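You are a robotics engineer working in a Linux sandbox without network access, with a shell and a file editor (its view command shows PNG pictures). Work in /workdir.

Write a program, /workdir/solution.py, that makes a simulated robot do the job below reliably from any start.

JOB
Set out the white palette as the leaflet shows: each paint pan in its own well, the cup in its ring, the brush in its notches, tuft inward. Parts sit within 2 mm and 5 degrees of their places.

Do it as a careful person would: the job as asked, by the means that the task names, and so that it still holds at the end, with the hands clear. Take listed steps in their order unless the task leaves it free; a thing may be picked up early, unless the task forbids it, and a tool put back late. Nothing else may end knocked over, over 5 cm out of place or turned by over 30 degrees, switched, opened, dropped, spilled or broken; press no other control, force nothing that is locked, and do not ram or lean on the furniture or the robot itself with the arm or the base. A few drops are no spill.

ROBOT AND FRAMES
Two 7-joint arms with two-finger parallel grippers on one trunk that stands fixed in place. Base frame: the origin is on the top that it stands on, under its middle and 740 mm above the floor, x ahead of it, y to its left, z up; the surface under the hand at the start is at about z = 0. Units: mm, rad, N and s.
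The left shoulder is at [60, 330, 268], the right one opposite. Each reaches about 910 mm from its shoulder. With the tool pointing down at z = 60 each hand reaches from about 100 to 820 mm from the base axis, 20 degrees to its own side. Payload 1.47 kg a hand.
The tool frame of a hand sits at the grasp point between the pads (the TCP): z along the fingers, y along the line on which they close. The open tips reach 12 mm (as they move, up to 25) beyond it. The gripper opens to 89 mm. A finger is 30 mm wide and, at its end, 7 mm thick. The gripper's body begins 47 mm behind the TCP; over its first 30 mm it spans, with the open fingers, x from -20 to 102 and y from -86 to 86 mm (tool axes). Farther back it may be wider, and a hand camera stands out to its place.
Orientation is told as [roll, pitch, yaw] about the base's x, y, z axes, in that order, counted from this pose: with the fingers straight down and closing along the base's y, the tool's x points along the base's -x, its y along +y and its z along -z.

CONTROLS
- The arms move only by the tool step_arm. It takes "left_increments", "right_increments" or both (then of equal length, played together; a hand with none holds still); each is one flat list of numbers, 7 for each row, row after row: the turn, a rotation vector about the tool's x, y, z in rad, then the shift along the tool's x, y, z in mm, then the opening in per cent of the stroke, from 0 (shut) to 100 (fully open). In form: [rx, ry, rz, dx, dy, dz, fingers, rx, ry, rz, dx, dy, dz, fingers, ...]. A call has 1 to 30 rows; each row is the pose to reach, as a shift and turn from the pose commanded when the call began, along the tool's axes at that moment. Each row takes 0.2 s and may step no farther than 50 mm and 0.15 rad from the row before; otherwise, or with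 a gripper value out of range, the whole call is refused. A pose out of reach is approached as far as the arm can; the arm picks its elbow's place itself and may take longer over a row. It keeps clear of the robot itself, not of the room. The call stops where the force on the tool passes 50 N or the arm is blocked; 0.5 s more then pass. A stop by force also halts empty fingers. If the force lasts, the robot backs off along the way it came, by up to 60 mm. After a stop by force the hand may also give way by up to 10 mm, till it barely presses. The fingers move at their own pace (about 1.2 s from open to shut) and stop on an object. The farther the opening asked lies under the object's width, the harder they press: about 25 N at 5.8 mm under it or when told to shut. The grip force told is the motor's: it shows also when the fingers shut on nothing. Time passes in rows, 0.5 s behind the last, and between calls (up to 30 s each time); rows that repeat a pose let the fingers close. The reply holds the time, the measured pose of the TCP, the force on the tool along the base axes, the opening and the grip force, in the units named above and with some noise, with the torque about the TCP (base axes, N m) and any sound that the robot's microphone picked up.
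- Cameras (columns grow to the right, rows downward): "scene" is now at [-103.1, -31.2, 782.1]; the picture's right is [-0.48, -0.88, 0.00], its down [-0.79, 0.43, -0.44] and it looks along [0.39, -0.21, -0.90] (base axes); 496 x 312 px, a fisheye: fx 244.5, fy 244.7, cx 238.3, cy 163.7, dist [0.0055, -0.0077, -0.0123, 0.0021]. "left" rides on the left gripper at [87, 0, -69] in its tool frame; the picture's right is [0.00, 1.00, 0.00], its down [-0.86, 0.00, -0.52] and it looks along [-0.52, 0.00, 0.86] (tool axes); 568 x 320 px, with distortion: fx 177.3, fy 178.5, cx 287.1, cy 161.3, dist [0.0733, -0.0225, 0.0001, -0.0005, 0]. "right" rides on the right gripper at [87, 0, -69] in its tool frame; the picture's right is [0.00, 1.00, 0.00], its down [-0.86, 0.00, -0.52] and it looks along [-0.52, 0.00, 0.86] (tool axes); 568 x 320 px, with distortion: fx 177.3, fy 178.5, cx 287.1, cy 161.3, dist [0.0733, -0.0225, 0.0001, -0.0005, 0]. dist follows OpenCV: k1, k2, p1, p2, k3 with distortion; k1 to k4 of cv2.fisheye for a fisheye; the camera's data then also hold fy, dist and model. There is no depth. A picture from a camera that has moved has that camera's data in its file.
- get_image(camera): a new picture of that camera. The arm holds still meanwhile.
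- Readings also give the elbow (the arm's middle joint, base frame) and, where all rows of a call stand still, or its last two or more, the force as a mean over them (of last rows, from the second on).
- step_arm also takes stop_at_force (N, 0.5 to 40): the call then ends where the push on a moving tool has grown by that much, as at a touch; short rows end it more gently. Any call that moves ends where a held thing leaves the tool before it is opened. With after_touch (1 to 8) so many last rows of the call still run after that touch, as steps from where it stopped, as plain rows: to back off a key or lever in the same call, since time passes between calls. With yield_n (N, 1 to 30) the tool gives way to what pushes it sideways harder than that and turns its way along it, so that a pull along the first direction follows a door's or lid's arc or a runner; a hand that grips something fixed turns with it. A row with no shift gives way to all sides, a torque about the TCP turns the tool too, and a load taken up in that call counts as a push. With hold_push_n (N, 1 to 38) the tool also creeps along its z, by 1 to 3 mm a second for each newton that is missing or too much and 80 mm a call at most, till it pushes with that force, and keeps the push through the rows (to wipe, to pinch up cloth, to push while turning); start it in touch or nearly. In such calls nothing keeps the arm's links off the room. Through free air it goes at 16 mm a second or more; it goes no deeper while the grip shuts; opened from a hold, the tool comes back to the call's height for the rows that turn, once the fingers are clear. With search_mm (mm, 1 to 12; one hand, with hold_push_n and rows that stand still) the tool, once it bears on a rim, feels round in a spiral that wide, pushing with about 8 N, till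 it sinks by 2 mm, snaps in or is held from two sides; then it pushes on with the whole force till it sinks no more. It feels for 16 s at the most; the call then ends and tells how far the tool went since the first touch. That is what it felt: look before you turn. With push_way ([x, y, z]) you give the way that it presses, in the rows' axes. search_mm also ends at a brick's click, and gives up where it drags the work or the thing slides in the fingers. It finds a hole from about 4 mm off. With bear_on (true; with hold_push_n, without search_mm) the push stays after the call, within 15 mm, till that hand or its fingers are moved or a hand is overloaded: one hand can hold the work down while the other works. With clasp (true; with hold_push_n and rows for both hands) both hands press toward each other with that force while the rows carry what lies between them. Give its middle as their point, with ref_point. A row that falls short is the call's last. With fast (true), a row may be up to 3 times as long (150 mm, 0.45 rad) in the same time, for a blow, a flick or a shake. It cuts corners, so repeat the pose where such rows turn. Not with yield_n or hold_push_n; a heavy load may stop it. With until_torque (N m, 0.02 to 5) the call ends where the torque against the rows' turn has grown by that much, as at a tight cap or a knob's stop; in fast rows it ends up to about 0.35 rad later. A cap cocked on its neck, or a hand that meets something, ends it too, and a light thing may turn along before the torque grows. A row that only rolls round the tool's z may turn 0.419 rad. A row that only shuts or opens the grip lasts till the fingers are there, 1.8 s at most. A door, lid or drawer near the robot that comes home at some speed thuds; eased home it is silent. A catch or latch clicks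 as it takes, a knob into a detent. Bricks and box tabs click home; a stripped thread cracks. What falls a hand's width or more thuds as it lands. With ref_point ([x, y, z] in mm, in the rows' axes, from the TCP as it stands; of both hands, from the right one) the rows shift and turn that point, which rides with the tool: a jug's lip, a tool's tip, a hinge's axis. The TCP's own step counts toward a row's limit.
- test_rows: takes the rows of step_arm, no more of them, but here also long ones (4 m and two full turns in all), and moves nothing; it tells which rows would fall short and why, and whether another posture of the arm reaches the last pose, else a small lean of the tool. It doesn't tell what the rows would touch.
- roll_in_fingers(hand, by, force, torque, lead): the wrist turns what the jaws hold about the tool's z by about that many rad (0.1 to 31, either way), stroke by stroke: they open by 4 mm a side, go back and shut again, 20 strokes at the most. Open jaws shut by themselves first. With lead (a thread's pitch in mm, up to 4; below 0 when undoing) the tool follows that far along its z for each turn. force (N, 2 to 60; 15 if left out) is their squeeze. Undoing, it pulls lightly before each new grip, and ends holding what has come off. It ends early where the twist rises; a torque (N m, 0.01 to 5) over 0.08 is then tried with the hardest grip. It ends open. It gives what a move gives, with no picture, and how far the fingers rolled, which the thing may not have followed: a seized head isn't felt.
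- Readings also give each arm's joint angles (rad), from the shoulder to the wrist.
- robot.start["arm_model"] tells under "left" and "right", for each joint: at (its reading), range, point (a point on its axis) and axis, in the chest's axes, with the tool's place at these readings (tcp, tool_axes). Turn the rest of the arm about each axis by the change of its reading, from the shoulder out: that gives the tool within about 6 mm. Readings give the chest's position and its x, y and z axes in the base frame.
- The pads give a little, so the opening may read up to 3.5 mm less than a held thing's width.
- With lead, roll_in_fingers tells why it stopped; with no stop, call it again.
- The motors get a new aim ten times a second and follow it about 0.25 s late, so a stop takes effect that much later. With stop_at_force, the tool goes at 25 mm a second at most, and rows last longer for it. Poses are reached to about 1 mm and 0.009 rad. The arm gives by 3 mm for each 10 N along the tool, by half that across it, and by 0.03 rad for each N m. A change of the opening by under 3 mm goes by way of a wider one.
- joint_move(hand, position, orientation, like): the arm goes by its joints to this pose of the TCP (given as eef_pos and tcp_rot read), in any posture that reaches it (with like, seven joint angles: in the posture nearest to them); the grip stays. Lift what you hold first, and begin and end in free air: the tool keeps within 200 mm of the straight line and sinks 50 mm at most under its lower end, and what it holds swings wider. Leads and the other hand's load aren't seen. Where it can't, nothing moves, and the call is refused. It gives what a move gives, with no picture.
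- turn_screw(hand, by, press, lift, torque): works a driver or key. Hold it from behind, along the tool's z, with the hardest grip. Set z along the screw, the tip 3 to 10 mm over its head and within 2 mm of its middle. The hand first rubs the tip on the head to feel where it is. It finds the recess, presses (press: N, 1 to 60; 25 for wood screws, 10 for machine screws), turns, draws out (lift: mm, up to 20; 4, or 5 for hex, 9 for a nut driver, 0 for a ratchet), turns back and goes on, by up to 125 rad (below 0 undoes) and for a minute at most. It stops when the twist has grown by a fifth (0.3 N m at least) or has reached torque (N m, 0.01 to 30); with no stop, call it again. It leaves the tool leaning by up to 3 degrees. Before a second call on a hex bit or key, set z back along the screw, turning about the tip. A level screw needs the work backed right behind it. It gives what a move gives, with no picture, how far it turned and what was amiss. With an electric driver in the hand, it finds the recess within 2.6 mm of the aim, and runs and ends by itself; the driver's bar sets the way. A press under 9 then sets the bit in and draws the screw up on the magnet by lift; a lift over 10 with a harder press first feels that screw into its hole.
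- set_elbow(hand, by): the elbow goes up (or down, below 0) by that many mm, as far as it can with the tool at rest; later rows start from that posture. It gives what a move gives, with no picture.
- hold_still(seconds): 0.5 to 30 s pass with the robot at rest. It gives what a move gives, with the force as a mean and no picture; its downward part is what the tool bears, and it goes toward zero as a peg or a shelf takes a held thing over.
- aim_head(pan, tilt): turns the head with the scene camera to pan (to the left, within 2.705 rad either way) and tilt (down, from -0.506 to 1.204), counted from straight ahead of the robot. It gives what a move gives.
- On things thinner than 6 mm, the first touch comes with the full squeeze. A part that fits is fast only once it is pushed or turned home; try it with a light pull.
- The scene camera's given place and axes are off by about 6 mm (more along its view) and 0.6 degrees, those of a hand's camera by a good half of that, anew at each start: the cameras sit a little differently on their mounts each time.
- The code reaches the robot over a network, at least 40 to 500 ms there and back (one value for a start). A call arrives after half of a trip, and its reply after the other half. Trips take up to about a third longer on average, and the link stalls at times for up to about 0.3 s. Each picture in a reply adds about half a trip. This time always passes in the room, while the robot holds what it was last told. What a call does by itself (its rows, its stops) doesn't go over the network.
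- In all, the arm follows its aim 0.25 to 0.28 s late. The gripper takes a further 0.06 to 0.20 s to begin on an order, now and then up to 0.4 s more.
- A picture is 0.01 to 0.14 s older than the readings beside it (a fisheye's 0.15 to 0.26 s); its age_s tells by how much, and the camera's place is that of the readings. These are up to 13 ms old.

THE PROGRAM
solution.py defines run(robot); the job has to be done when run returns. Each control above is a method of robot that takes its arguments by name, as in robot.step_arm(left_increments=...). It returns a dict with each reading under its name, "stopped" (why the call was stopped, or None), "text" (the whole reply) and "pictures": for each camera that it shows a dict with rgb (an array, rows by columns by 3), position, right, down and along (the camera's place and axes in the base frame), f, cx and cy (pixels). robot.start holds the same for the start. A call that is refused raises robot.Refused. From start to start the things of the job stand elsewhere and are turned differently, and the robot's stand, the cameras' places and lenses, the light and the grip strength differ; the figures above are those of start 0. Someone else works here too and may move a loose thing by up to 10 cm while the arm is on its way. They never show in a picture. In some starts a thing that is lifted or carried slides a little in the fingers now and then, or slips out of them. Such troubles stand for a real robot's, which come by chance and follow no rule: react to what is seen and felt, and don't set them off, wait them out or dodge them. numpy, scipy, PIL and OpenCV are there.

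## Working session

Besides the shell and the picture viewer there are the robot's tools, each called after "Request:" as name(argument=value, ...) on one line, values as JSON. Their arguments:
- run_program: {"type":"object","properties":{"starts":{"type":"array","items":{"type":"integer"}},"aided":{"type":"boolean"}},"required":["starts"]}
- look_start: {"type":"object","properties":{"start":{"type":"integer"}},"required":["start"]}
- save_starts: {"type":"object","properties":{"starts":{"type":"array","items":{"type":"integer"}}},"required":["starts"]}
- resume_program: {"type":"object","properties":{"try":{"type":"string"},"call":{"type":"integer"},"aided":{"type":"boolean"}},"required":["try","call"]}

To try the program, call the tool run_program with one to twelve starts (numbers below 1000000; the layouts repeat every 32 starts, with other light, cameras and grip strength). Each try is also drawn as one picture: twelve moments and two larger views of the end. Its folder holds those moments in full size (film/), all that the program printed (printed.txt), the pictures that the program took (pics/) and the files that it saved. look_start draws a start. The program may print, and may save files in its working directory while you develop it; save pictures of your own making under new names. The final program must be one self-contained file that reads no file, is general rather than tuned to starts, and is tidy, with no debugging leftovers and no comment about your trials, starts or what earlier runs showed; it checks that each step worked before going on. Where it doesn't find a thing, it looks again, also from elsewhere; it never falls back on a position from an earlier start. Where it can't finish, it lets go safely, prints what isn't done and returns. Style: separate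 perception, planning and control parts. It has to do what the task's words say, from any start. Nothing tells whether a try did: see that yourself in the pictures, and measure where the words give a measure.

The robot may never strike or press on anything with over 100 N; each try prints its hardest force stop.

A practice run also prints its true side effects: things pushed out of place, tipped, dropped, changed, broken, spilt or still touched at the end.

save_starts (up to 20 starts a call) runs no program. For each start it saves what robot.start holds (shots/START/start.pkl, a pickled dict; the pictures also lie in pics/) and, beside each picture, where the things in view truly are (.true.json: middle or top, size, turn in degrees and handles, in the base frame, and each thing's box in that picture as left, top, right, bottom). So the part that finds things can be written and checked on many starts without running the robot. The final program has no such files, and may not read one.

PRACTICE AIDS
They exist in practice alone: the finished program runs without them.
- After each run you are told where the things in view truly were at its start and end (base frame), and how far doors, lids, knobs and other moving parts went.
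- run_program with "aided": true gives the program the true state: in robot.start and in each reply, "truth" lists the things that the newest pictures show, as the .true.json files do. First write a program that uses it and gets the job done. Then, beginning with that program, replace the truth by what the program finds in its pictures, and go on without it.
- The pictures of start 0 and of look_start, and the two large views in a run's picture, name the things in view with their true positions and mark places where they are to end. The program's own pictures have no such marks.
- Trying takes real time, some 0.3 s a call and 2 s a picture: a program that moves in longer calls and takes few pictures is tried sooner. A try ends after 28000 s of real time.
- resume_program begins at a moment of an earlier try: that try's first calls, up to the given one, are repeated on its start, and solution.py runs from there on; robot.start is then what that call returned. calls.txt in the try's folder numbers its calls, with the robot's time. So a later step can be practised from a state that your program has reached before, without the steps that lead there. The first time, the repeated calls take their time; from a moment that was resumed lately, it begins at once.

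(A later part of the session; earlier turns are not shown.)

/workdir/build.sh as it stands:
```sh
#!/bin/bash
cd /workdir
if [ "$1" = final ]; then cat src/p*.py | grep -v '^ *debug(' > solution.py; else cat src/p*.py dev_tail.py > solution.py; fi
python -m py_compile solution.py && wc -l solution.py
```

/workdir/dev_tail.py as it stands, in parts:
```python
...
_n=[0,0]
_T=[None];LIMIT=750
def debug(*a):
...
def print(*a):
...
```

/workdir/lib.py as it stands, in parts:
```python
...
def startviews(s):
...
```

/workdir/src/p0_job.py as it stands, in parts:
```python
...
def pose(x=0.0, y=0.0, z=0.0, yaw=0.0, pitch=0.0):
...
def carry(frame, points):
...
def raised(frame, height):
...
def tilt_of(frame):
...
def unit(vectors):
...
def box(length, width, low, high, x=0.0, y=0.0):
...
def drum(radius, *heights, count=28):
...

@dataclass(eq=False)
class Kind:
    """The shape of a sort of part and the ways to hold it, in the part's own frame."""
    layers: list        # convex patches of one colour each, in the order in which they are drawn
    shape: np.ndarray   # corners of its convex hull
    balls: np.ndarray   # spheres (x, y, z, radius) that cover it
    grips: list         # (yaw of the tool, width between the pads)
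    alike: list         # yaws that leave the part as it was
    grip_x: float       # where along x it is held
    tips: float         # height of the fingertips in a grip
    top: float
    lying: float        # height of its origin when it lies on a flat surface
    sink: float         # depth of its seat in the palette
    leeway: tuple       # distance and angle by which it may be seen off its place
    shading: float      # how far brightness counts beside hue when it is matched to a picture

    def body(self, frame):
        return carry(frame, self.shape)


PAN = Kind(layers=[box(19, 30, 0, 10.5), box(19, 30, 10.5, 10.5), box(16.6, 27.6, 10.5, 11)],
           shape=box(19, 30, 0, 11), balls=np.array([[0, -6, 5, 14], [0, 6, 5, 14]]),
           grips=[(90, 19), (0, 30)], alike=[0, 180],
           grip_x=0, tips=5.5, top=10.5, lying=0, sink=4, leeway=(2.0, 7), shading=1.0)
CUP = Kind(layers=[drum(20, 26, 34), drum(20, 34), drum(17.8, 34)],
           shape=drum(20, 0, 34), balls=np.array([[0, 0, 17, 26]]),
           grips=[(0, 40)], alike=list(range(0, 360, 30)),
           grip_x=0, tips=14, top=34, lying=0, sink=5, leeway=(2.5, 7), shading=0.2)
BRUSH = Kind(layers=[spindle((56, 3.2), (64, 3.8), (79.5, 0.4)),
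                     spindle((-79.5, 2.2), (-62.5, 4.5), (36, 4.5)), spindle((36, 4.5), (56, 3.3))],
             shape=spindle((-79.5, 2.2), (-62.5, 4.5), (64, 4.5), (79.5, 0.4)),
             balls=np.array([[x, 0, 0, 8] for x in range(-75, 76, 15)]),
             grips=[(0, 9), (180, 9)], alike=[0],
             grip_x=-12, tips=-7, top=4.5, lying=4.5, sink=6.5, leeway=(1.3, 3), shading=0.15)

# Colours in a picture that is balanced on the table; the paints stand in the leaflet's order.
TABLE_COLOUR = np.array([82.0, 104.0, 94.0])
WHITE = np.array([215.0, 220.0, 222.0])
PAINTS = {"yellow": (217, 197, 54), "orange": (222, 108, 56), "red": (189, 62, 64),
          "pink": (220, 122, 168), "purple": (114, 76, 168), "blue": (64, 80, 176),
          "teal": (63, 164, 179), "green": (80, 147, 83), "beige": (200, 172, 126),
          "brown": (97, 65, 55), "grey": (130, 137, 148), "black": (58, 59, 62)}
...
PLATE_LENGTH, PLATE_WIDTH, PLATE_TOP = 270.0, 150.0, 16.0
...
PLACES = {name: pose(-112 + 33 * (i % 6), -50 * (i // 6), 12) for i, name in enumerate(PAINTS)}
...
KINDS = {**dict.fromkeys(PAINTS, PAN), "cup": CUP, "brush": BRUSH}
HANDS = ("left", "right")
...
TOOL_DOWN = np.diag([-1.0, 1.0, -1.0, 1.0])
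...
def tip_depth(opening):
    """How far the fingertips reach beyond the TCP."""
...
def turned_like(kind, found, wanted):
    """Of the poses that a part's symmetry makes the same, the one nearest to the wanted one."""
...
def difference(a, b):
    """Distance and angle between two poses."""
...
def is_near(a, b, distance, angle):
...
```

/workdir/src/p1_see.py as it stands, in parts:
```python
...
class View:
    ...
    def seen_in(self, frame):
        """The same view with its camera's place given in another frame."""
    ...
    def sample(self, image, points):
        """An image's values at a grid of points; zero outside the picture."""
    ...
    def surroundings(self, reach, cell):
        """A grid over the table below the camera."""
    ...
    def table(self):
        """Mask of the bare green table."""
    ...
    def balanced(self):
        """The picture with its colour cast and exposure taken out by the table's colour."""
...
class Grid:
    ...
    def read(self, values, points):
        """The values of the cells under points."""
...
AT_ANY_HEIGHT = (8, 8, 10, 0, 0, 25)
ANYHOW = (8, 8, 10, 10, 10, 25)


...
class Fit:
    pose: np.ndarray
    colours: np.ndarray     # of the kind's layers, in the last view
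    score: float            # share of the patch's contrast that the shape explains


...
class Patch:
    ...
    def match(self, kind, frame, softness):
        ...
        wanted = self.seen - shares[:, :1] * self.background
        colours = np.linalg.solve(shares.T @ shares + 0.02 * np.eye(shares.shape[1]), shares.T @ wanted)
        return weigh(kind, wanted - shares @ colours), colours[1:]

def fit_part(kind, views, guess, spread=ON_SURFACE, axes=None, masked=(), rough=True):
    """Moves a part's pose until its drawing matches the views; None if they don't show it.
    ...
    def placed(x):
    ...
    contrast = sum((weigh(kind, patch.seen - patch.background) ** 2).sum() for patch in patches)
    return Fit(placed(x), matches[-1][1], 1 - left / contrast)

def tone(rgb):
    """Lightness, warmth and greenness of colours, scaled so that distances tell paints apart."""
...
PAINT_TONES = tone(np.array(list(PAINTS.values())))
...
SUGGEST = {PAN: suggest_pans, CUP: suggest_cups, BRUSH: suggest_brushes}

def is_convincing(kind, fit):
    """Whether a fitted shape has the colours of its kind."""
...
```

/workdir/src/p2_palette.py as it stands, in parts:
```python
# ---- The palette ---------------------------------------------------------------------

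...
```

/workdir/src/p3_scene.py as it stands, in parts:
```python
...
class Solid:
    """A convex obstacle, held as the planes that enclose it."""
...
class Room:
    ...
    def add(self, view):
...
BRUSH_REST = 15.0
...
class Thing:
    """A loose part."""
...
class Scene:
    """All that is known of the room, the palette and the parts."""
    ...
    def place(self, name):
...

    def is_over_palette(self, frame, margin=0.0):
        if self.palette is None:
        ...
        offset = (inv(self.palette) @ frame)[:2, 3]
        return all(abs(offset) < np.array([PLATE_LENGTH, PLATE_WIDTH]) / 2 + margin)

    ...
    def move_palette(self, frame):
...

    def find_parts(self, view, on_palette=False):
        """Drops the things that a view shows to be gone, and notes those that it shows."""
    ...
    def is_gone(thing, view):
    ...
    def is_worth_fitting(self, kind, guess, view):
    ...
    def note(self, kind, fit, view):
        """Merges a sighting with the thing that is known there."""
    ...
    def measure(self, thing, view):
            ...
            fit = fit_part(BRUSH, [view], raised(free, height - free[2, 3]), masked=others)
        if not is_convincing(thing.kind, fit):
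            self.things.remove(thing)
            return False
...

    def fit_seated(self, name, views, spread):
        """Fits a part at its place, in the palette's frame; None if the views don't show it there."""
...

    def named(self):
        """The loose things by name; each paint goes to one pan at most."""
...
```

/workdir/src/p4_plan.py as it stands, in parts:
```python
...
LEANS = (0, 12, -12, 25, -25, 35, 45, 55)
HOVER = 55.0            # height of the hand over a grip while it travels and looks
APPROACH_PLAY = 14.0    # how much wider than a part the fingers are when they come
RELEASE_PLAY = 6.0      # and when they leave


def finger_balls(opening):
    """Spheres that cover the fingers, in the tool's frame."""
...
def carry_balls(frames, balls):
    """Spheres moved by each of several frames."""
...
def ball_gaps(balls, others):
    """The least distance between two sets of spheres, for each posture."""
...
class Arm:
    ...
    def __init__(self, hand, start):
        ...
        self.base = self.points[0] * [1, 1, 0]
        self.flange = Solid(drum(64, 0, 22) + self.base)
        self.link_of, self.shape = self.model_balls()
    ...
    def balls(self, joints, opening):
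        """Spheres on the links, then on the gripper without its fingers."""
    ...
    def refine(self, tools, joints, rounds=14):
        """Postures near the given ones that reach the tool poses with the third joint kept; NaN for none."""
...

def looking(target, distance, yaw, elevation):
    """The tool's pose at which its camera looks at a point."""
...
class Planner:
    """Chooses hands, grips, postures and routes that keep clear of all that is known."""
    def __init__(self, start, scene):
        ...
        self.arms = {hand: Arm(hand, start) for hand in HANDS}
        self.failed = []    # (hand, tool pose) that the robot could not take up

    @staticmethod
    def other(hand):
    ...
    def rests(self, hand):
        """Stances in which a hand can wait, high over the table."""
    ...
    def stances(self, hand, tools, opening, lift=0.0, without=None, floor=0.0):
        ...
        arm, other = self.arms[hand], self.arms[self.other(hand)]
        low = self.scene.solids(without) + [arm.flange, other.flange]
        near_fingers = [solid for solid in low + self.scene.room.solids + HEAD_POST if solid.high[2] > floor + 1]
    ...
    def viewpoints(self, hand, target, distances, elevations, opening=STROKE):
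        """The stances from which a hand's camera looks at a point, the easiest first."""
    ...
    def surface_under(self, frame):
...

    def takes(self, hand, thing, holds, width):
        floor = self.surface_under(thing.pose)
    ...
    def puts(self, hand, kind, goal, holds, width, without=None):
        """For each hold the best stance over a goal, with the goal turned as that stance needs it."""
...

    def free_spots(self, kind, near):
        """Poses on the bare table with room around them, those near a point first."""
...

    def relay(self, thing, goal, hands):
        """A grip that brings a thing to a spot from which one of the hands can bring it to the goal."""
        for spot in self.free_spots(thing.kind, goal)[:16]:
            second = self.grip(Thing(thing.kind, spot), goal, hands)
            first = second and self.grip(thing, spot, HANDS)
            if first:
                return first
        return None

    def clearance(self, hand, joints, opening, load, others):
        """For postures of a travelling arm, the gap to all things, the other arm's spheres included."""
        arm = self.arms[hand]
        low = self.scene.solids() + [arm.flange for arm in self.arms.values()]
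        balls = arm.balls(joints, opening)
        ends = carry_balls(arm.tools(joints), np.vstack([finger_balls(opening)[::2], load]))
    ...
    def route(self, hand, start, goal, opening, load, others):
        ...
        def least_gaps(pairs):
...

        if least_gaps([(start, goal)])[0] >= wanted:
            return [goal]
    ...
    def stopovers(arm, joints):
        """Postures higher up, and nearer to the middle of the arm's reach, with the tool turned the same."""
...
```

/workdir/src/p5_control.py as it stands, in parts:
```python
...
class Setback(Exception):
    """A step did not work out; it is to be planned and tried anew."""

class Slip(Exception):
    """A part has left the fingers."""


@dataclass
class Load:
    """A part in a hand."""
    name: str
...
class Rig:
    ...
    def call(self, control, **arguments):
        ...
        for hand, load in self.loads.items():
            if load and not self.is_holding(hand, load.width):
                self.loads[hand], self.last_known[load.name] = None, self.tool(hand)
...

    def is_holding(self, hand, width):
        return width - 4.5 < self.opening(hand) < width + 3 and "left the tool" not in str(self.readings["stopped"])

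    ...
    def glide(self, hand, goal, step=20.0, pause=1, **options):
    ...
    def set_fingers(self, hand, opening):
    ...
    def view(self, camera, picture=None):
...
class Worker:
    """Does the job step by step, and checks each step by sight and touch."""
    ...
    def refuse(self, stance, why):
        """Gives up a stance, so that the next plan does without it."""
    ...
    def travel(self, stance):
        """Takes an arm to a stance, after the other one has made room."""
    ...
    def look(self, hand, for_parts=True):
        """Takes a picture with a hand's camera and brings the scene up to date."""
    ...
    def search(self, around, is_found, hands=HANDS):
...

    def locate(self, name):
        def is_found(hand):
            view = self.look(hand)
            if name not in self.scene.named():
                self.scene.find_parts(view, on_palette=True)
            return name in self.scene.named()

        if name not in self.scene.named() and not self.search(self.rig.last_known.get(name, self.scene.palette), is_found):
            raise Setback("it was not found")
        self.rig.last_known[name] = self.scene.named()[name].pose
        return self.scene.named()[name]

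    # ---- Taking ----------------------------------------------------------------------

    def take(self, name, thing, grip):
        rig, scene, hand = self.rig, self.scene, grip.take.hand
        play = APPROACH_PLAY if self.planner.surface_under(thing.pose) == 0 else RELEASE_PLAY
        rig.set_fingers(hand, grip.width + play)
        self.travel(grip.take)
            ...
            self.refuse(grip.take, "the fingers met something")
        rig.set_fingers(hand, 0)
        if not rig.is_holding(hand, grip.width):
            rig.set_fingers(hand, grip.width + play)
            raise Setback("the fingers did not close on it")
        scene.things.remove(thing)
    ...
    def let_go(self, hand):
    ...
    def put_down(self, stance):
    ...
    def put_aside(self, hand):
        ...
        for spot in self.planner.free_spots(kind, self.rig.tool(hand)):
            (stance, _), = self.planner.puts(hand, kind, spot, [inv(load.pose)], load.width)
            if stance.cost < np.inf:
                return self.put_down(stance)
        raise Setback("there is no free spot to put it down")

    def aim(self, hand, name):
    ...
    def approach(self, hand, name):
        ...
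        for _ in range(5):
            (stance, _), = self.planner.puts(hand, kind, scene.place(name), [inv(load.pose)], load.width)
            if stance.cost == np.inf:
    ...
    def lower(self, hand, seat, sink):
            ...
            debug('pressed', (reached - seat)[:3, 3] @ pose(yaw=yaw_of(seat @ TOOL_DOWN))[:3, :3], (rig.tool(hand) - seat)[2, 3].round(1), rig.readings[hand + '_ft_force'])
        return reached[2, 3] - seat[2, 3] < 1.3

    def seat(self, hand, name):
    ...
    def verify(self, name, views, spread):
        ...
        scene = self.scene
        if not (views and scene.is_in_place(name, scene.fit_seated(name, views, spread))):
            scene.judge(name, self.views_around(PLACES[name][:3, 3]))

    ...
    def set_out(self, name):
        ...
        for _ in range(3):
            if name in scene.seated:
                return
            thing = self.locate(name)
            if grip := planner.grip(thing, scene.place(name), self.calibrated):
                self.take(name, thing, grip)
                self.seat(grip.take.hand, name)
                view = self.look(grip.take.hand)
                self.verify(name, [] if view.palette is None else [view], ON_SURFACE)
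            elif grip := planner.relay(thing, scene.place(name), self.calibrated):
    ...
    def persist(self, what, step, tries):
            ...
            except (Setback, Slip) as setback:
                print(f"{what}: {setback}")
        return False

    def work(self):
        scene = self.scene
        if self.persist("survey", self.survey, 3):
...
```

View /workdir/v/a.png

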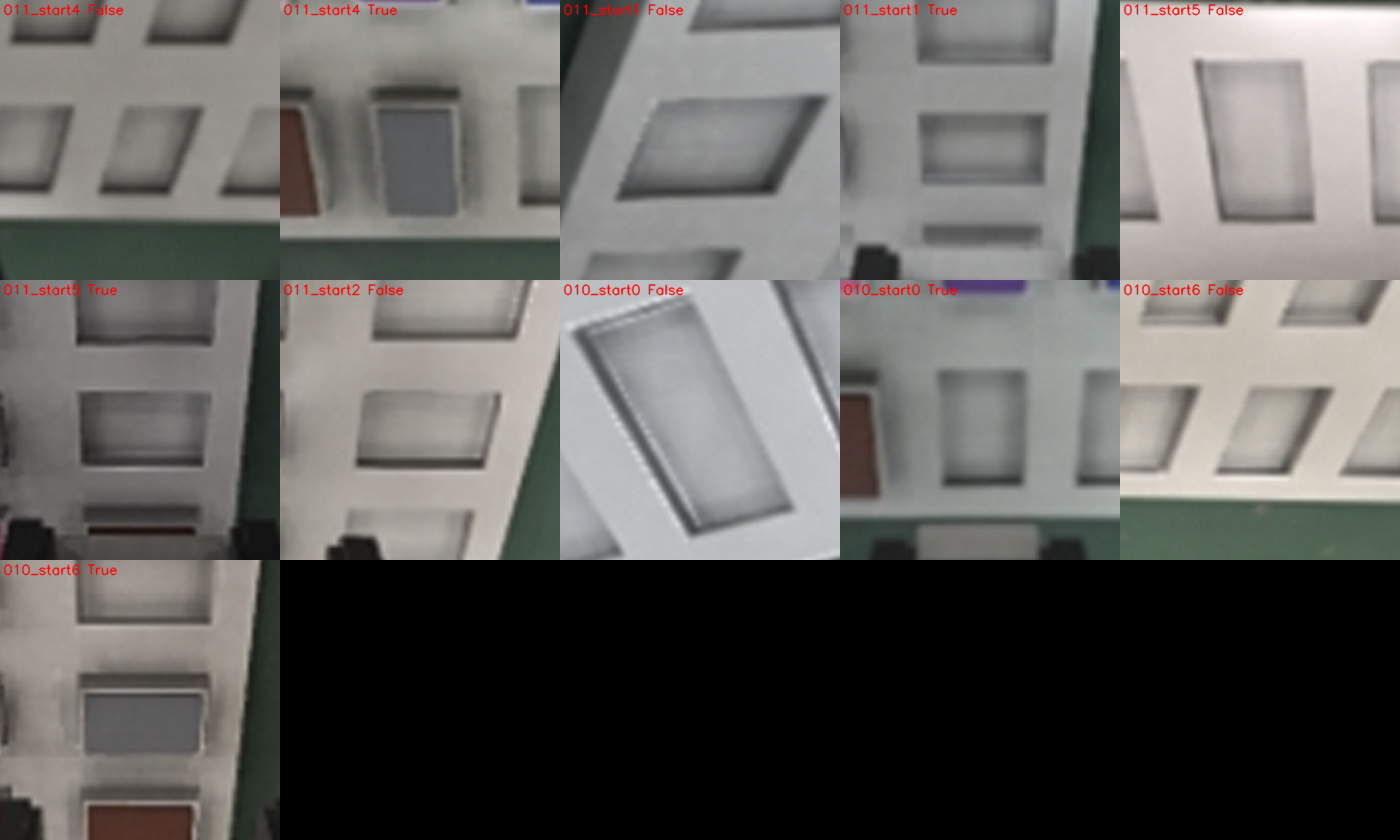

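```bash
cd /workdir; cp -r src src_bak2; cat > ed.py <<'E'
def sub(f,old,new,n=1):
    p='/workdir/src/'+[x for x in __import__('os').listdir('/workdir/src') if x.startswith(f)][0];s=open(p).read()
    assert s.count(old)==n,(f,s.count(old),old[:80]);open(p,'w').write(s.replace(old,new))
def between(f,a,b,new):
    p='/workdir/src/'+[x for x in __import__('os').listdir('/workdir/src') if x.startswith(f)][0];s=open(p).read()
    assert s.count(a)==1,(f,s.count(a),a);i=s.index(a);j=s.index(b,i+len(a)) if b else len(s);open(p,'w').write(s[:i]+new+s[j:])
E
cat > e1.py <<'E'
from ed import *
# column
sub('p4','self.flange = Solid(drum(64, 0, 22) + self.base)','self.column = Solid(drum(COLUMN_RADIUS, 0, 150) + self.base)')
sub('p4','[arm.flange, other.flange]','[arm.column, other.column]')
sub('p4','[arm.flange for arm in','[arm.column for arm in')
sub('p4','''RELEASE_PLAY = 6.0      # and when they leave
''','''RELEASE_PLAY = 6.0      # and when they leave
COLUMN_RADIUS = 79.0    # of an arm's foot, with the margin that the robot keeps from itself
''')
between('p4','@dataclass\nclass Grip:','def looking(','''@dataclass
class Grip:
    """A way to hold a part, and the stances above where it is taken and where it is put."""
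    width: float
    hold: np.ndarray        # the tool's pose in the part's frame
    take: Stance
    put: Stance = None

    @property
    def cost(self):
        return self.take.cost + self.put.cost


def holding(kind, yaw, width, lean, tips, shift=0.0):
    """The tool's pose in a part's frame, with the lowest corner of the fingers at the height tips."""
    tool = pose(yaw=yaw, pitch=lean) @ TOOL_DOWN
    downhill = np.sign(lean)
    corner = carry(tool, [-15 * downhill, 0, tip_depth(width)])
    ahead = downhill * (np.interp(abs(lean), [0, 12, 25, 45, 55], [15, 8, 3.4, 0, -1]) + shift)
    tool[:3, 3] = carry(pose(kind.grip_x, 0, tips - 0.7 * abs(downhill), yaw), [ahead, 0, 0]) - corner
    return tool


def square_ways(kind):
    """Yaw, width, shift and cost of the grips that leave no doubt how a part lies in the fingers."""
    return [(yaw, width, 0, 0) for yaw, width in kind.grips]


def rough_ways(kind):
    """The same for grips that only serve to fetch a pan out of a corner: off its middle, or across its corners."""
    if kind is not PAN:
        return []
    return [(yaw, np.ptp(carry(pose(yaw=-yaw), PAN.shape)[:, 1]), shift, shift / 4 + 3 * abs(np.sin(np.radians(2 * yaw))))
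            for yaw in range(0, 180, 15) for shift in (0, 4, 8)]


''')
between('p4','    def takes(self','    def free_spots(','''    def takes(self, thing, hands, ways, tips, leans=LEANS):
        """The grips with which a thing can be taken, the easiest first."""
        kind, room, grips = thing.kind, self.scene.room, []
        floor = self.surface_under(thing.pose)
        tips = max(tips, floor + 1.5 - thing.pose[2, 3])
        for hand, (yaw, width, shift, cost) in itertools.product(hands, ways):
            opening = width + self.play(thing)
            holds = np.array([pose(yaw=turn) @ holding(kind, yaw, width, lean, tips, shift)
                              for lean in leans for turn in kind.alike])
            stances = self.stances(hand, thing.pose @ holds, opening, HOVER, thing, floor)
            landings = carry_balls(thing.pose @ holds, finger_balls(opening + 8))
            unseen = (1 - room.grid.read(room.bare, landings).mean(axis=1)) * (floor == 0 and kind is not BRUSH)
            for stance, hold, lean, doubt in zip(stances, holds, np.repeat(leans, len(kind.alike)), unseen):
                stance.cost += cost + doubt + max(lean / 12, -lean / 8)
                grips += [Grip(width, hold, stance)] if stance.cost < np.inf else []
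        return sorted(grips, key=lambda grip: grip.take.cost)

    def play(self, thing):
        return RELEASE_PLAY if self.scene.is_over_palette(thing.pose) else APPROACH_PLAY

    def put(self, hand, kind, goal, hold, width, without=None):
        """The best stance over a goal for a part that is held in a given way."""
        tools = np.array([goal @ pose(yaw=yaw) @ hold for yaw in kind.alike])
        stances = self.stances(hand, tools, width + RELEASE_PLAY, HOVER, without, self.surface_under(goal))
        return min(stances, key=lambda stance: stance.cost)

    def complete(self, grips, thing, goal):
        """Of the grips that take a thing, the one that best brings it to a goal; None if none does."""
        best, least, tried = None, np.inf, set()
        for grip in grips:
            way = (grip.take.hand, grip.width, round(grip.hold[2, 0], 2))
            if grip.take.cost < least and way not in tried:
                tried.add(way)
                put = self.put(grip.take.hand, thing.kind, goal, grip.hold, grip.width, thing)
                if grip.take.cost + put.cost < least:
                    best = Grip(grip.width, grip.hold, grip.take, put)
                    least = best.cost
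        return best

    def grip(self, thing, goal, hands):
        """The best way to bring a thing to its place in one go, or None."""
        tips = max(thing.kind.tips, PLATE_TOP + 1.5 - goal[2, 3])
        return self.complete(self.takes(thing, hands, square_ways(thing.kind), tips), thing, goal)

''')
between('p4','    def relay(self','    def clearance(','''    def relay(self, thing, goal, hands):
        """A grip that brings a thing to a spot from which one of the hands can bring it to the goal."""
        kind = thing.kind
        tips = max(kind.tips, 1.5 - kind.lying)
        grips = (self.takes(thing, HANDS, square_ways(kind), tips)
                 or self.takes(thing, HANDS, rough_ways(kind), tips - 1.5, LEANS[-2:]))
        spots = self.free_spots(kind, thing.pose)[:8] + self.free_spots(kind, goal)[:16]
        for spot in spots if grips else []:
            first = self.grip(Thing(kind, spot), goal, hands) and self.complete(grips, thing, spot)
            if first:
                return first
        return None

''')
sub('p5','''            (stance, _), = self.planner.puts(hand, kind, spot, [inv(load.pose)], load.width)''','''            stance = self.planner.put(hand, kind, spot, inv(load.pose), load.width)''')
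sub('p5','''            (stance, _), = self.planner.puts(hand, kind, scene.place(name), [inv(load.pose)], load.width)''','''            stance = self.planner.put(hand, kind, scene.place(name), inv(load.pose), load.width)''')
sub('p5','''        play = APPROACH_PLAY if self.planner.surface_under(thing.pose) == 0 else RELEASE_PLAY
''','''        play = self.planner.play(thing)
''')
sub('p5','''            if load and not self.is_holding(hand, load.width):''','''            if load and not self.is_holding(hand, load.thing.kind, load.width):''')
sub('p5','''    def is_holding(self, hand, width):
        return width - 4.5 < self.opening(hand) < width + 3 and "left the tool" not in str(self.readings["stopped"])''','''    def is_holding(self, hand, kind, width):
        least = min(across for _, across in kind.grips)
        return least - 4.5 < self.opening(hand) < width + 3 and "left the tool" not in str(self.readings["stopped"])''')
sub('p5','''        rig.set_fingers(hand, 0)
        if not rig.is_holding(hand, grip.width):
            rig.set_fingers(hand, grip.width + play)
            raise Setback("the fingers did not close on it")''','''        if not is_near(rig.tool(hand), goal, 2.5, 2):
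            self.refuse(grip.take, "the hand did not get there")
        rig.set_fingers(hand, 0)
        if not rig.is_holding(hand, thing.kind, grip.width):
            rig.set_fingers(hand, grip.width + play)
            scene.things.remove(thing)
            self.refuse(grip.take, "the fingers did not close on it")''')
sub('p5','return reached[2, 3] - seat[2, 3] < 1.3','return reached[2, 3] - seat[2, 3] < 1.8')
# colours
sub('p1','''        colours = np.linalg.solve(shares.T @ shares + 0.02 * np.eye(shares.shape[1]), shares.T @ wanted)
''','''        expected = np.outer(np.arange(shares.shape[1]) > 0, 0.75 * WHITE)
        colours = np.linalg.solve(shares.T @ shares + 0.1 * np.eye(len(expected)), shares.T @ wanted + 0.1 * expected)
''')
sub('p1','Fit(placed(x), matches[-1][1], 1 - left / contrast)','Fit(placed(x), np.median([colours for _, colours in matches], axis=0), 1 - left / contrast)')
sub('p1',"# of the kind's layers, in the last view","# of the kind's layers")
sub('p1','ANYHOW = (8, 8, 10, 10, 10, 25)\n','')
between('p1','def is_convincing(','# ---- The palette','''def stands_out(view, frame):
    """Whether a pan at this pose shows paint against the white plate, as an empty well does not."""
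    middle, around = (view.sample(view.balanced.min(axis=2), carry(frame, points)[None])[0]
                      for points in (box(6, 12, 8, 10), box(33, 12, 4, 4).tolist() + box(12, 42, 4, 4).tolist()))
    return np.median(middle) < 0.79 * np.percentile(around, 75)


def is_convincing(kind, fit, on_plate=()):
    """Whether a fitted shape has the colours of its kind; on_plate are its views if it lies on the palette."""
    if fit is None or fit.score < 0.6:
        return False
    if kind is PAN:
        _, rim, paint = fit.colours
        distances = norm(PAINT_TONES - tone(paint), axis=1)
        if on_plate:
            return distances.min() < 0.55 and np.mean([stands_out(view, fit.pose) for view in on_plate]) >= 0.5
        colourless = list(PAINTS)[distances.argmin()] in ("grey", "black")
        if colourless and (paint.max() > min(rim.min() - 25, 175) or norm(tone(paint)[1:]) > 0.22):
            return False
        return 70 < rim.min() and rim.max() < 380 and np.ptp(rim) < 0.3 * rim.max() and distances.min() < 0.55
    if kind is CUP:
        _, rim, inside = tone(fit.colours)
        return rim[1] < -0.25 and rim[1] < inside[1] - 0.15 and abs(inside[2]) < 0.2
    _, handle, ferrule = tone(fit.colours)
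    return handle[2] < -0.3 and ferrule[1] > 0.2 and ferrule[2] > -0.05


''')
E
python e1.py; cat > t_plan.py <<'E'
from lib import *
def tname(n): return n.split()[0] if 'pan' in n else 'cup' if 'cup' in n else 'brush' if n=='watercolour brush' else None
def truth_scene(s):
    d,V,th=startviews(s);sc=Scene()
    for v in V.values(): sc.room.add(v)
    t=th['watercolour palette'];r=sc.room
    x,y=r.grid.xy[...,0],r.grid.xy[...,1]
    r.bare|=(x<345)&(x>-30)&(y<r.left)
    sc.move_palette(pose(*t['centre'][:2],0,t['yaw']));N={}
    for n,t in th.items():
        k=tname(n)
        if k: N[k]=Thing(KINDS[k],pose(*t['centre'][:2],15 if k=='brush' else 0,0 if k=='cup' else t['yaw']+(90 if k=='brush' else 0)));sc.things.append(N[k])
    return d,sc,N
class FakeRig(Rig):
    def __init__(s,d):
        s.q={h:np.array(d[h+'_joint angles']) for h in HANDS};s.loads=dict.fromkeys(HANDS);s.w=dict.fromkeys(HANDS,89.);s.n=0
    def joints(s,h): return s.q[h]
    def opening(s,h): return s.w[h]
    def tool(s,h): return s.arms[h].tools(s.q[h][None])[0]
    def swing(s,h,t,q): s.q[h]=q;s.n+=1;return True
if __name__=='__main__':
  for s in map(int,sys.argv[1:]):
    d,sc,N=truth_scene(s);P=Planner(d,sc);t0=time.time();o=[]
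    W=Worker.__new__(Worker);W.rig=FakeRig(d);W.rig.arms=P.arms;W.scene=sc;W.planner=P
    for h in HANDS: W.rig.q[h]=min(P.rests(h),key=lambda r:r.cost).joints
    hands=[h for h in HANDS if len(P.viewpoints(h,carry(sc.palette,[0,0,16]),(185,260),(90,62)))>=6]
    for n in PLACES:
        if n not in N: continue
        P.failed.clear()
        for k in range(4):
            g=P.grip(N[n],sc.place(n),hands);rel=''
            if g is None: g=P.relay(N[n],sc.place(n),hands);rel='RELAY'
            if g is None: o.append(f'{n} NONE {N[n].pose[:2,3].round()}');break
            h=g.take.hand;W.rig.w[h]=g.width+14
            if g.cost>4 or rel: o.append(f'{n} {rel} {N[n].pose[:2,3].round()} {h[0]} w{g.width:.0f} l{tilt_of(g.take.tool@TOOL_DOWN):.0f} c{g.take.cost:.1f}+{g.put.cost:.1f}')
            try:
                st='take';W.travel(g.take);sc.things.remove(N[n]);W.rig.loads[h]=Load(n,N[n],g.width,inv(g.hold));W.rig.w[h]=g.width;st='put';W.travel(g.put);break
            except Setback as e:
                o.append(f'{n} {st} {h[0]} {e}')
                if st=='put': break
            finally: W.rig.loads[h]=None
        if N[n] in sc.things: sc.things.remove(N[n])
        sc.seated.add(n)
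    print(s,[h[0] for h in hands],len(N),round(time.time()-t0),'s',W.rig.n,*o,sep=' | ')
E
nproc; for s in 0 1 2 3 4 5 6 7 8 9 10 11 12 13 14 15; do echo $s; done | OMP_NUM_THREADS=1 xargs -P 4 -n 1 python t_plan.py | sort -n
```

```text
2
0 | ['l', 'r'] | 13 | 28 | s | 59 | green take l no free way was found
1 | ['l', 'r'] | 14 | 26 | s | 63 | pink RELAY [140. 286.] r w34 l55 c9.9+3.2
2 | ['l'] | 14 | 33 | s | 69 | yellow  [355. 580.] l w19 l35 c3.3+0.8 | orange  [338. 812.] l w30 l25 c3.1+1.1 | red  [115. 217.] l w30 l25 c4.5+0.7 | beige RELAY [473. 743.] l w31 l45 c7.4+0.2 | brush RELAY [416. 248.] r w9 l25 c3.6+0.3
3 | ['l', 'r'] | 13 | 24 | s | 65
4 | ['l', 'r'] | 14 | 40 | s | 68 | yellow RELAY [151. 287.] r w31 l55 c10.2+0.5 | red  [420.  31.] r w30 l0 c5.8+0.4 | cup take r no free way was found | cup take r no free way was found | cup take r no free way was found
5 | ['l', 'r'] | 14 | 26 | s | 66 | red  [ 147. -265.] l w19 l55 c5.9+1.9 | cup  [ 38. 205.] l w40 l25 c4.6+0.2
6 | ['l', 'r'] | 14 | 34 | s | 71 | brown  [467. 369.] l w30 l25 c4.2+0.6
7 | ['l', 'r'] | 14 | 42 | s | 90 | yellow  [174. 418.] l w19 l35 c4.4+2.5 | teal  [ 107. -193.] r w30 l25 c4.7+4.8 | green  [268. -27.] l w30 l25 c3.4+1.2
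8 | ['l'] | 14 | 15 | s | 54 | green  [181. 314.] l w19 l25 c4.7+1.4
9 | ['l', 'r'] | 14 | 25 | s | 73 | red  [ 149. -256.] l w30 l25 c5.9+0.6
10 | ['l', 'r'] | 11 | 39 | s | 79 | beige  [ 90. 189.] r w19 l12 c2.7+1.3
11 | ['l'] | 14 | 18 | s | 53 | purple  [198. 356.] l w30 l25 c5.5+0.6 | green RELAY [124. 416.] l w19 l45 c12.0+0.4
12 | ['l', 'r'] | 13 | 36 | s | 75
13 | ['l', 'r'] | 13 | 25 | s | 65 | teal  [ 470. -250.] r w30 l12 c6.2+0.4
14 | ['l', 'r'] | 13 | 29 | s | 65
15 | ['l', 'r'] | 14 | 29 | s | 73 | brown  [157. 301.] r w30 l55 c7.2+1.3 | cup  [502. 285.] l w40 l12 c6.3+0.2Traceback (most recent call last):
  File "/workdir/e1.py", line 135, in <module>
    between('p1','def is_convincing(','# ---- The palette','''def stands_out(view, frame):
    ~~~~~~~^^^^^^^^^^^^^^^^^^^^^^^^^^^^^^^^^^^^^^^^^^^^^^^^^^^^^^^^^^^^^^^^^^^^^^^^^^^^^^^
        """Whether a pan at this pose shows paint against the white plate, as an empty well does not."""
        ^^^^^^^^^^^^^^^^^^^^^^^^^^^^^^^^^^^^^^^^^^^^^^^^^^^^^^^^^^^^^^^^^^^^^^^^^^^^^^^^^^^^^^^^^^^^^^^^
    ...<24 lines>...
    
    
    ''')
    ^^^^
  File "/workdir/ed.py", line 6, in between
    assert s.count(a)==1,(f,s.count(a),a);i=s.index(a);j=s.index(b,i+len(a)) if b else len(s);open(p,'w').write(s[:i]+new+s[j:])
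                                                         ~~~~~~~^^^^^^^^^^^^
ValueError: substring not found
```

```bash
cd /workdir; python - <<'E'
s=open('e1.py').read();i=s.index("between('p1','def is_convincing(")
exec('from ed import *\n'+s[i:].replace("'# ---- The palette'","None"))
E
tail -5 src/p1_see.py; cat > t17.py <<'E'
from t_plan import *
s=int(sys.argv[1]);name=sys.argv[2]
d,sc,N=truth_scene(s);P=Planner(d,sc)
W=Worker.__new__(Worker);W.rig=FakeRig(d);W.rig.arms=P.arms;W.scene=sc;W.planner=P
for h in HANDS: W.rig.q[h]=min(P.rests(h),key=lambda r:r.cost).joints
_r=P.route
def route(hand,start,goal,opening,load,others):
    w=_r(hand,start,goal,opening,load,others)
    if w is None:
        a=P.arms[hand];print('FAIL',hand,start,goal,a.tools(np.array([start,goal]))[:,:3,3].round(),'other',W.rig.q[P.other(hand)],W.rig.tool(P.other(hand))[:3,3].round())
        for nm,q in(('start',start),('goal',goal)):
            S=np.vstack([q,P.stopovers(a,q)]);print(nm,P.clearance(hand,S,opening,load,others).round(),'other',ball_gaps(a.balls(S,opening),others).round())
    return w
P.route=route
for n in PLACES:
    if n not in N: continue
    for k in range(4):
        g=P.grip(N[n],sc.place(n),HANDS) or P.relay(N[n],sc.place(n),HANDS);h=g.take.hand;W.rig.w[h]=g.width+14
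        try: W.travel(g.take);W.rig.w[h]=g.width;W.travel(g.put);break
        except Setback as e: print(n,e)
    sc.things.remove(N[n]);sc.seated.add(n)
    if n==name: break
E
python t17.py 0 green & python t17.py 4 cup; wait
```

```text
        return rim[1] < -0.25 and rim[1] < inside[1] - 0.15 and abs(inside[2]) < 0.2
    _, handle, ferrule = tone(fit.colours)
    return handle[2] < -0.3 and ferrule[1] > 0.2 and ferrule[2] > -0.05


FAIL left [-0.61 -0.92  0.    2.34 -0.    1.73  0.  ] [ 1.39  0.26  0.    2.16 -0.    0.72 -1.28] [[ 224.  445.  370.]
 [ 147. -149.   86.]] other [ 0.52 -0.59  0.    2.16  0.    1.57 -0.  ] [ 320. -180.  370.]
start [ 53.  53.  53.  53. -10. -10. -10.  -0.] other [417. 417. 417. 417. 416. 416. 416. 417.]
goal [ 35.  36.   7.   1. -22. -22.   3.   2.] other [ 66.  46.  17.  11. 193. 182. 158. 172.]
green no free way was found
FAIL right [-0.   -0.59  0.    2.16  0.    1.57 -0.  ] [ 1.07  0.35  0.45  2.02  0.03  0.92 -2.18] [[ 360. -330.  370.]
 [  67.  159.   95.]] other [ 0.52 -0.59  0.    2.16 -0.    1.57 -0.  ] [320. 180. 370.]
start [60. 60. 60. 60. 60. 60. 60. 60.] other [377. 377. 388. 377. 376. 387. 376. 377.]
goal [  9.   0. -16.   2. -16.  -9.  -6.   7.] other [ 19.  10.  -6.  12. 177. 169. 136. 189.]
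cup no free way was found
FAIL right [-0.   -0.59  0.    2.16  0.    1.57 -0.  ] [ 1.05  0.29  0.45  2.13  0.12  0.77 -1.74] [[ 360. -330.  370.]
 [  66.  160.   95.]] other [ 0.52 -0.59  0.    2.16 -0.    1.57 -0.  ] [320. 180. 370.]
start [60. 60. 60. 60. 60. 60. 60. 60.] other [377. 377. 388. 377. 376. 387. 376. 377.]
goal [ 19.  12.  -5.  15. -30. -30. -30.  -4.] other [ 35.  22.   5.  25. 186. 173. 154. 186.]
cup no free way was found
FAIL right [-0.   -0.59  0.    2.16  0.    1.57 -0.  ] [ 1.39  0.31  0.    2.07  0.55  0.92 -2.12] [[ 360. -330.  370.]
 [  68.  160.   97.]] other [ 0.52 -0.59  0.    2.16 -0.    1.57 -0.  ] [320. 180. 370.]
start [60. 60. 60. 60. 60. 60. 60. 60.] other [377. 377. 388. 377. 376. 387. 376. 377.]
goal [ 25.  28.   4. -22. -30. -30.  -7.  23.] other [ 50.  38.  14. -12. 158. 143. 133. 172.]
cup no free way was found
```

```bash
cd /workdir; cat > e2.py <<'E'
from ed import *
between('p4','''        if least_gaps([(start, goal)])[0] >= wanted:''',None,'''        def best_way(nodes):
            pairs = np.array(list(itertools.combinations(range(len(nodes)), 2)))
            gap = np.full((len(nodes),) * 2, np.inf)
            gap[tuple(pairs.T)] = gap[tuple(pairs.T[::-1])] = least_gaps(nodes[pairs])
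            heights = arm.tools(nodes)[:, 2, 3]
            lengths = (0.3 + cdist(nodes, nodes) + np.maximum.outer(heights, heights) / 150
                       + np.maximum(wanted - gap, 0) ** 2)
            previous, way = dijkstra(lengths, indices=0, return_predecessors=True)[1], [1]
            while way[0]:
                way.insert(0, previous[way[0]])
            return list(nodes[way[1:]]) if gap[way[:-1], way[1:]].min() > min(wanted - 3, 6) else None

        if least_gaps([(start, goal)])[0] >= wanted:
            return [goal]
        for scatter in (0, 8, 14):
            nodes = [start, goal]
            for end in (start, goal):
                for postures, count in [(self.stopovers(arm, end), 7), (self.detours(arm, end, 12 * scatter), scatter)]:
                    if len(postures):
                        nodes += list(postures[self.clearance(hand, postures, opening, load, others) > wanted - 3][:count])
            if way := best_way(np.array(nodes)):
                return way
        return None

    @staticmethod
    def shifted(arm, joints, shifts, swivels=0.0):
        """Postures near a given one that hold the tool shifted, but turned the same."""
        tools = np.tile(arm.tools(joints[None]), (len(shifts), 1, 1))
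        tools[:, :3, 3] += shifts
        postures, valid = arm.refine(tools, joints + np.outer(swivels * np.ones(len(shifts)), [-1, 0, 1, 0, 0, 0, 0]))
        return postures[valid & (abs(postures - joints)[:, 6] < 2)]

    def stopovers(self, arm, joints):
        """Postures higher up, and nearer to the middle of the arm's reach."""
        position = arm.tools(joints[None])[0, :3, 3]
        outward = (position - arm.base) * [1, 1, 0]
        shifts = [unit(outward) * radius - outward + [0, 0, rise]
                  for radius in (norm(outward), 310) for rise in (30, 110, max(370 - position[2], 0))]
        folded = [joints[0] + joints[2], -0.6, 0, 2.15, 0, 1.6, joints[6]]
        return np.vstack([self.shifted(arm, joints, shifts), folded])

    def detours(self, arm, joints, count):
        """Postures scattered above and around a given one."""
        if not count:
            return []
        shifts = self.random.uniform([-120, -250, 0], [300, 250, 200], (count, 3)) * self.random.uniform(0.2, 1, (count, 1))
        return self.shifted(arm, joints, shifts, self.random.normal(0, 0.4, count))
''')
sub('p4','''        self.failed = []    # (hand, tool pose) that the robot could not take up
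''','''        self.failed = []    # (hand, tool pose) that the robot could not take up
        self.random = np.random.default_rng(0)
''')
E
python e2.py; for s in 0 4 5 7 10 2; do echo $s; done | OMP_NUM_THREADS=1 xargs -P 2 -n 1 python t_plan.py | sort -n
```

```text
0 | ['l', 'r'] | 13 | 14 | s | 57
2 | ['l'] | 14 | 23 | s | 69 | yellow  [355. 580.] l w19 l35 c3.3+0.8 | orange  [338. 812.] l w30 l25 c3.1+1.1 | red  [115. 217.] l w30 l25 c4.5+0.7 | beige RELAY [473. 743.] l w31 l45 c7.4+0.2 | brush RELAY [416. 248.] r w9 l25 c3.6+0.3
4 | ['l', 'r'] | 14 | 19 | s | 69 | yellow RELAY [151. 287.] r w31 l55 c10.2+0.5 | red  [420.  31.] r w30 l0 c5.8+0.4
5 | ['l', 'r'] | 14 | 13 | s | 66 | red  [ 147. -265.] l w19 l55 c5.9+1.9 | cup  [ 38. 205.] l w40 l25 c4.6+0.2
7 | ['l', 'r'] | 14 | 21 | s | 90 | yellow  [174. 418.] l w19 l35 c4.4+2.5 | teal  [ 107. -193.] r w30 l25 c4.7+4.8 | green  [268. -27.] l w30 l25 c3.4+1.2
10 | ['l', 'r'] | 11 | 16 | s | 79 | beige  [ 90. 189.] r w19 l12 c2.7+1.3
```

```bash
cd /workdir; cat > e3.py <<'E'
from ed import *
between('p3','    def find_parts(self','    @staticmethod\n    def is_gone','''    def sightings(self, kind, view, on_palette):
        """Fits of the parts of a kind that a view shows on the table or on the palette, the best first."""
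        height = PLATE_TOP + kind.lying if on_palette else BRUSH_REST if kind is BRUSH else 0
        fits = [fit_part(kind, [view], guess, masked=view.load)
                for guess in SUGGEST[kind](view, view.surroundings(340, 2), height)
                if self.is_over_palette(guess) == on_palette and self.is_worth_fitting(kind, guess, view)]
        return sorted((fit for fit in fits if is_convincing(kind, fit, [view] * on_palette)), key=lambda fit: -fit.score)

    def find_parts(self, view):
        """Drops the things that a view shows to be gone, and notes those that it shows on the table."""
        self.things = [thing for thing in self.things if not self.is_gone(thing, view)]
        for kind in (CUP, BRUSH, PAN):
            for fit in self.sightings(kind, view, False)[:None if kind is PAN else 1]:
                self.note(kind, fit, view)

    def find_on_palette(self, name, view):
        """The pose in the palette's frame at which a view shows a part lying on the palette, or None."""
        fits = [fit for fit in self.sightings(KINDS[name], view, True) if could_be(name, fit)]
        return inv(self.palette) @ fits[0].pose if fits else None

''')
sub('p3','''        if not is_convincing(thing.kind, fit):
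            self.things.remove(thing)''','''        if not is_convincing(thing.kind, fit, [view] * self.is_over_palette(thing.pose)):
            self.things.remove(thing)''')
between('p3','    def fit_seated(self','    def named(self','''    def fit_on_palette(self, name, views, guess, spread):
        """Fits a part in the palette's frame; None if the views don't show it there."""
        kind, views = KINDS[name], [view.seen_in(view.palette) for view in views]
        others = [KINDS[other].body(PLACES[other]) for other in self.seated - {name}]
        fit = fit_part(kind, views, guess, spread, masked=others, rough=kind is BRUSH or guess is not PLACES[name])
        debug('fit', name, len(views), fit and ((inv(PLACES[name]) @ fit.pose)[:3, 3], np.array(difference(PLACES[name], fit.pose)), float(round(fit.score, 2)), bool(is_convincing(kind, fit, views)), fit.colours.round().astype(int).tolist()))
        return fit if is_convincing(kind, fit, views) else None

    @staticmethod
    def is_in_place(name, fit):
        kind, place = KINDS[name], PLACES[name]
        return bool(fit) and could_be(name, fit) and is_near(place, turned_like(kind, fit.pose, place), *kind.leeway)

    def judge(self, name, views, guess):
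        """Measures a part on the palette in views from several sides: it counts as seated or else as loose."""
        fit = self.fit_on_palette(name, views, guess, AT_ANY_HEIGHT)
        self.seated.discard(name)
        if self.is_in_place(name, fit):
            self.seated.add(name)
        elif fit:
            self.things.append(Thing(KINDS[name], self.palette @ fit.pose, 0, [tone(fit.colours[-1])]))

''')
sub('p3','''        return all(abs(offset) < np.array([PLATE_LENGTH, PLATE_WIDTH]) / 2 + margin)''','''        return all(abs(offset) < np.array([PLATE_LENGTH, PLATE_WIDTH]) / 2)''')
sub('p3','def is_over_palette(self, frame, margin=0.0):','def is_over_palette(self, frame):')
sub('p1','def stands_out(view, frame):','''def could_be(name, fit):
    """Whether no other paint is much nearer to the colour seen."""
    distances = dict(zip(PAINTS, norm(PAINT_TONES - tone(fit.colours[-1]), axis=1)))
    return name not in PAINTS or distances[name] < min(distances.values()) + 0.15


def stands_out(view, frame):''')
sub('p5','''class Slip(Exception):
    """A part has left the fingers."""
''','''class Slip(Exception):
    """A part has left the fingers."""


class Lost(Exception):
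    """A part is nowhere to be seen."""
''')
between('p5','    def locate(self','    # ---- Taking','''    def locate(self, name):
        """Searches for a part unless its whereabouts are known; it may turn out to lie in its place."""
        scene = self.scene

        def is_known():
            return name in scene.seated or name in scene.named()

        def is_found(hand):
            view = self.look(hand)
            guess = None if is_known() else scene.find_on_palette(name, view)
            if guess is not None:
                scene.judge(name, self.views_around(guess[:3, 3]), guess)
            return is_known()

        if not (is_known() or self.search(self.rig.last_known.get(name, scene.palette), is_found)):
            raise Lost("it was not found")

''')
sub('p5','''        if not (views and scene.is_in_place(name, scene.fit_seated(name, views, spread))):
            scene.judge(name, self.views_around(PLACES[name][:3, 3]))''','''        if not (views and scene.is_in_place(name, scene.fit_on_palette(name, views, PLACES[name], spread))):
            scene.judge(name, self.views_around(PLACES[name][:3, 3]), PLACES[name])''')
sub('p5','''            if name in scene.seated:
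                return
            thing = self.locate(name)
''','''            self.locate(name)
            if name in scene.seated:
                return
            thing = scene.named()[name]
            self.rig.last_known[name] = thing.pose
''')
sub('p5','''                print(f"{what}: {setback}")
        return False''','''                print(f"{what}: {setback}")
            except Lost as loss:
                print(f"{what}: {loss}")
                break
        return False''')
sub('p5','''                return self.put_down(stance)
        raise Setback("there is no free spot to put it down")''','''                return self.put_down(stance)
        self.rig.glide(hand, raised(self.rig.tool(hand), -self.rig.tool(hand)[2, 3]), 15, 0, stop_at_force=3)
        self.let_go(hand)''')
E
python e3.py; sed -i 's/LIMIT=750/LIMIT=900/' dev_tail.py; ./build.sh
```

```text
1883 solution.py
```

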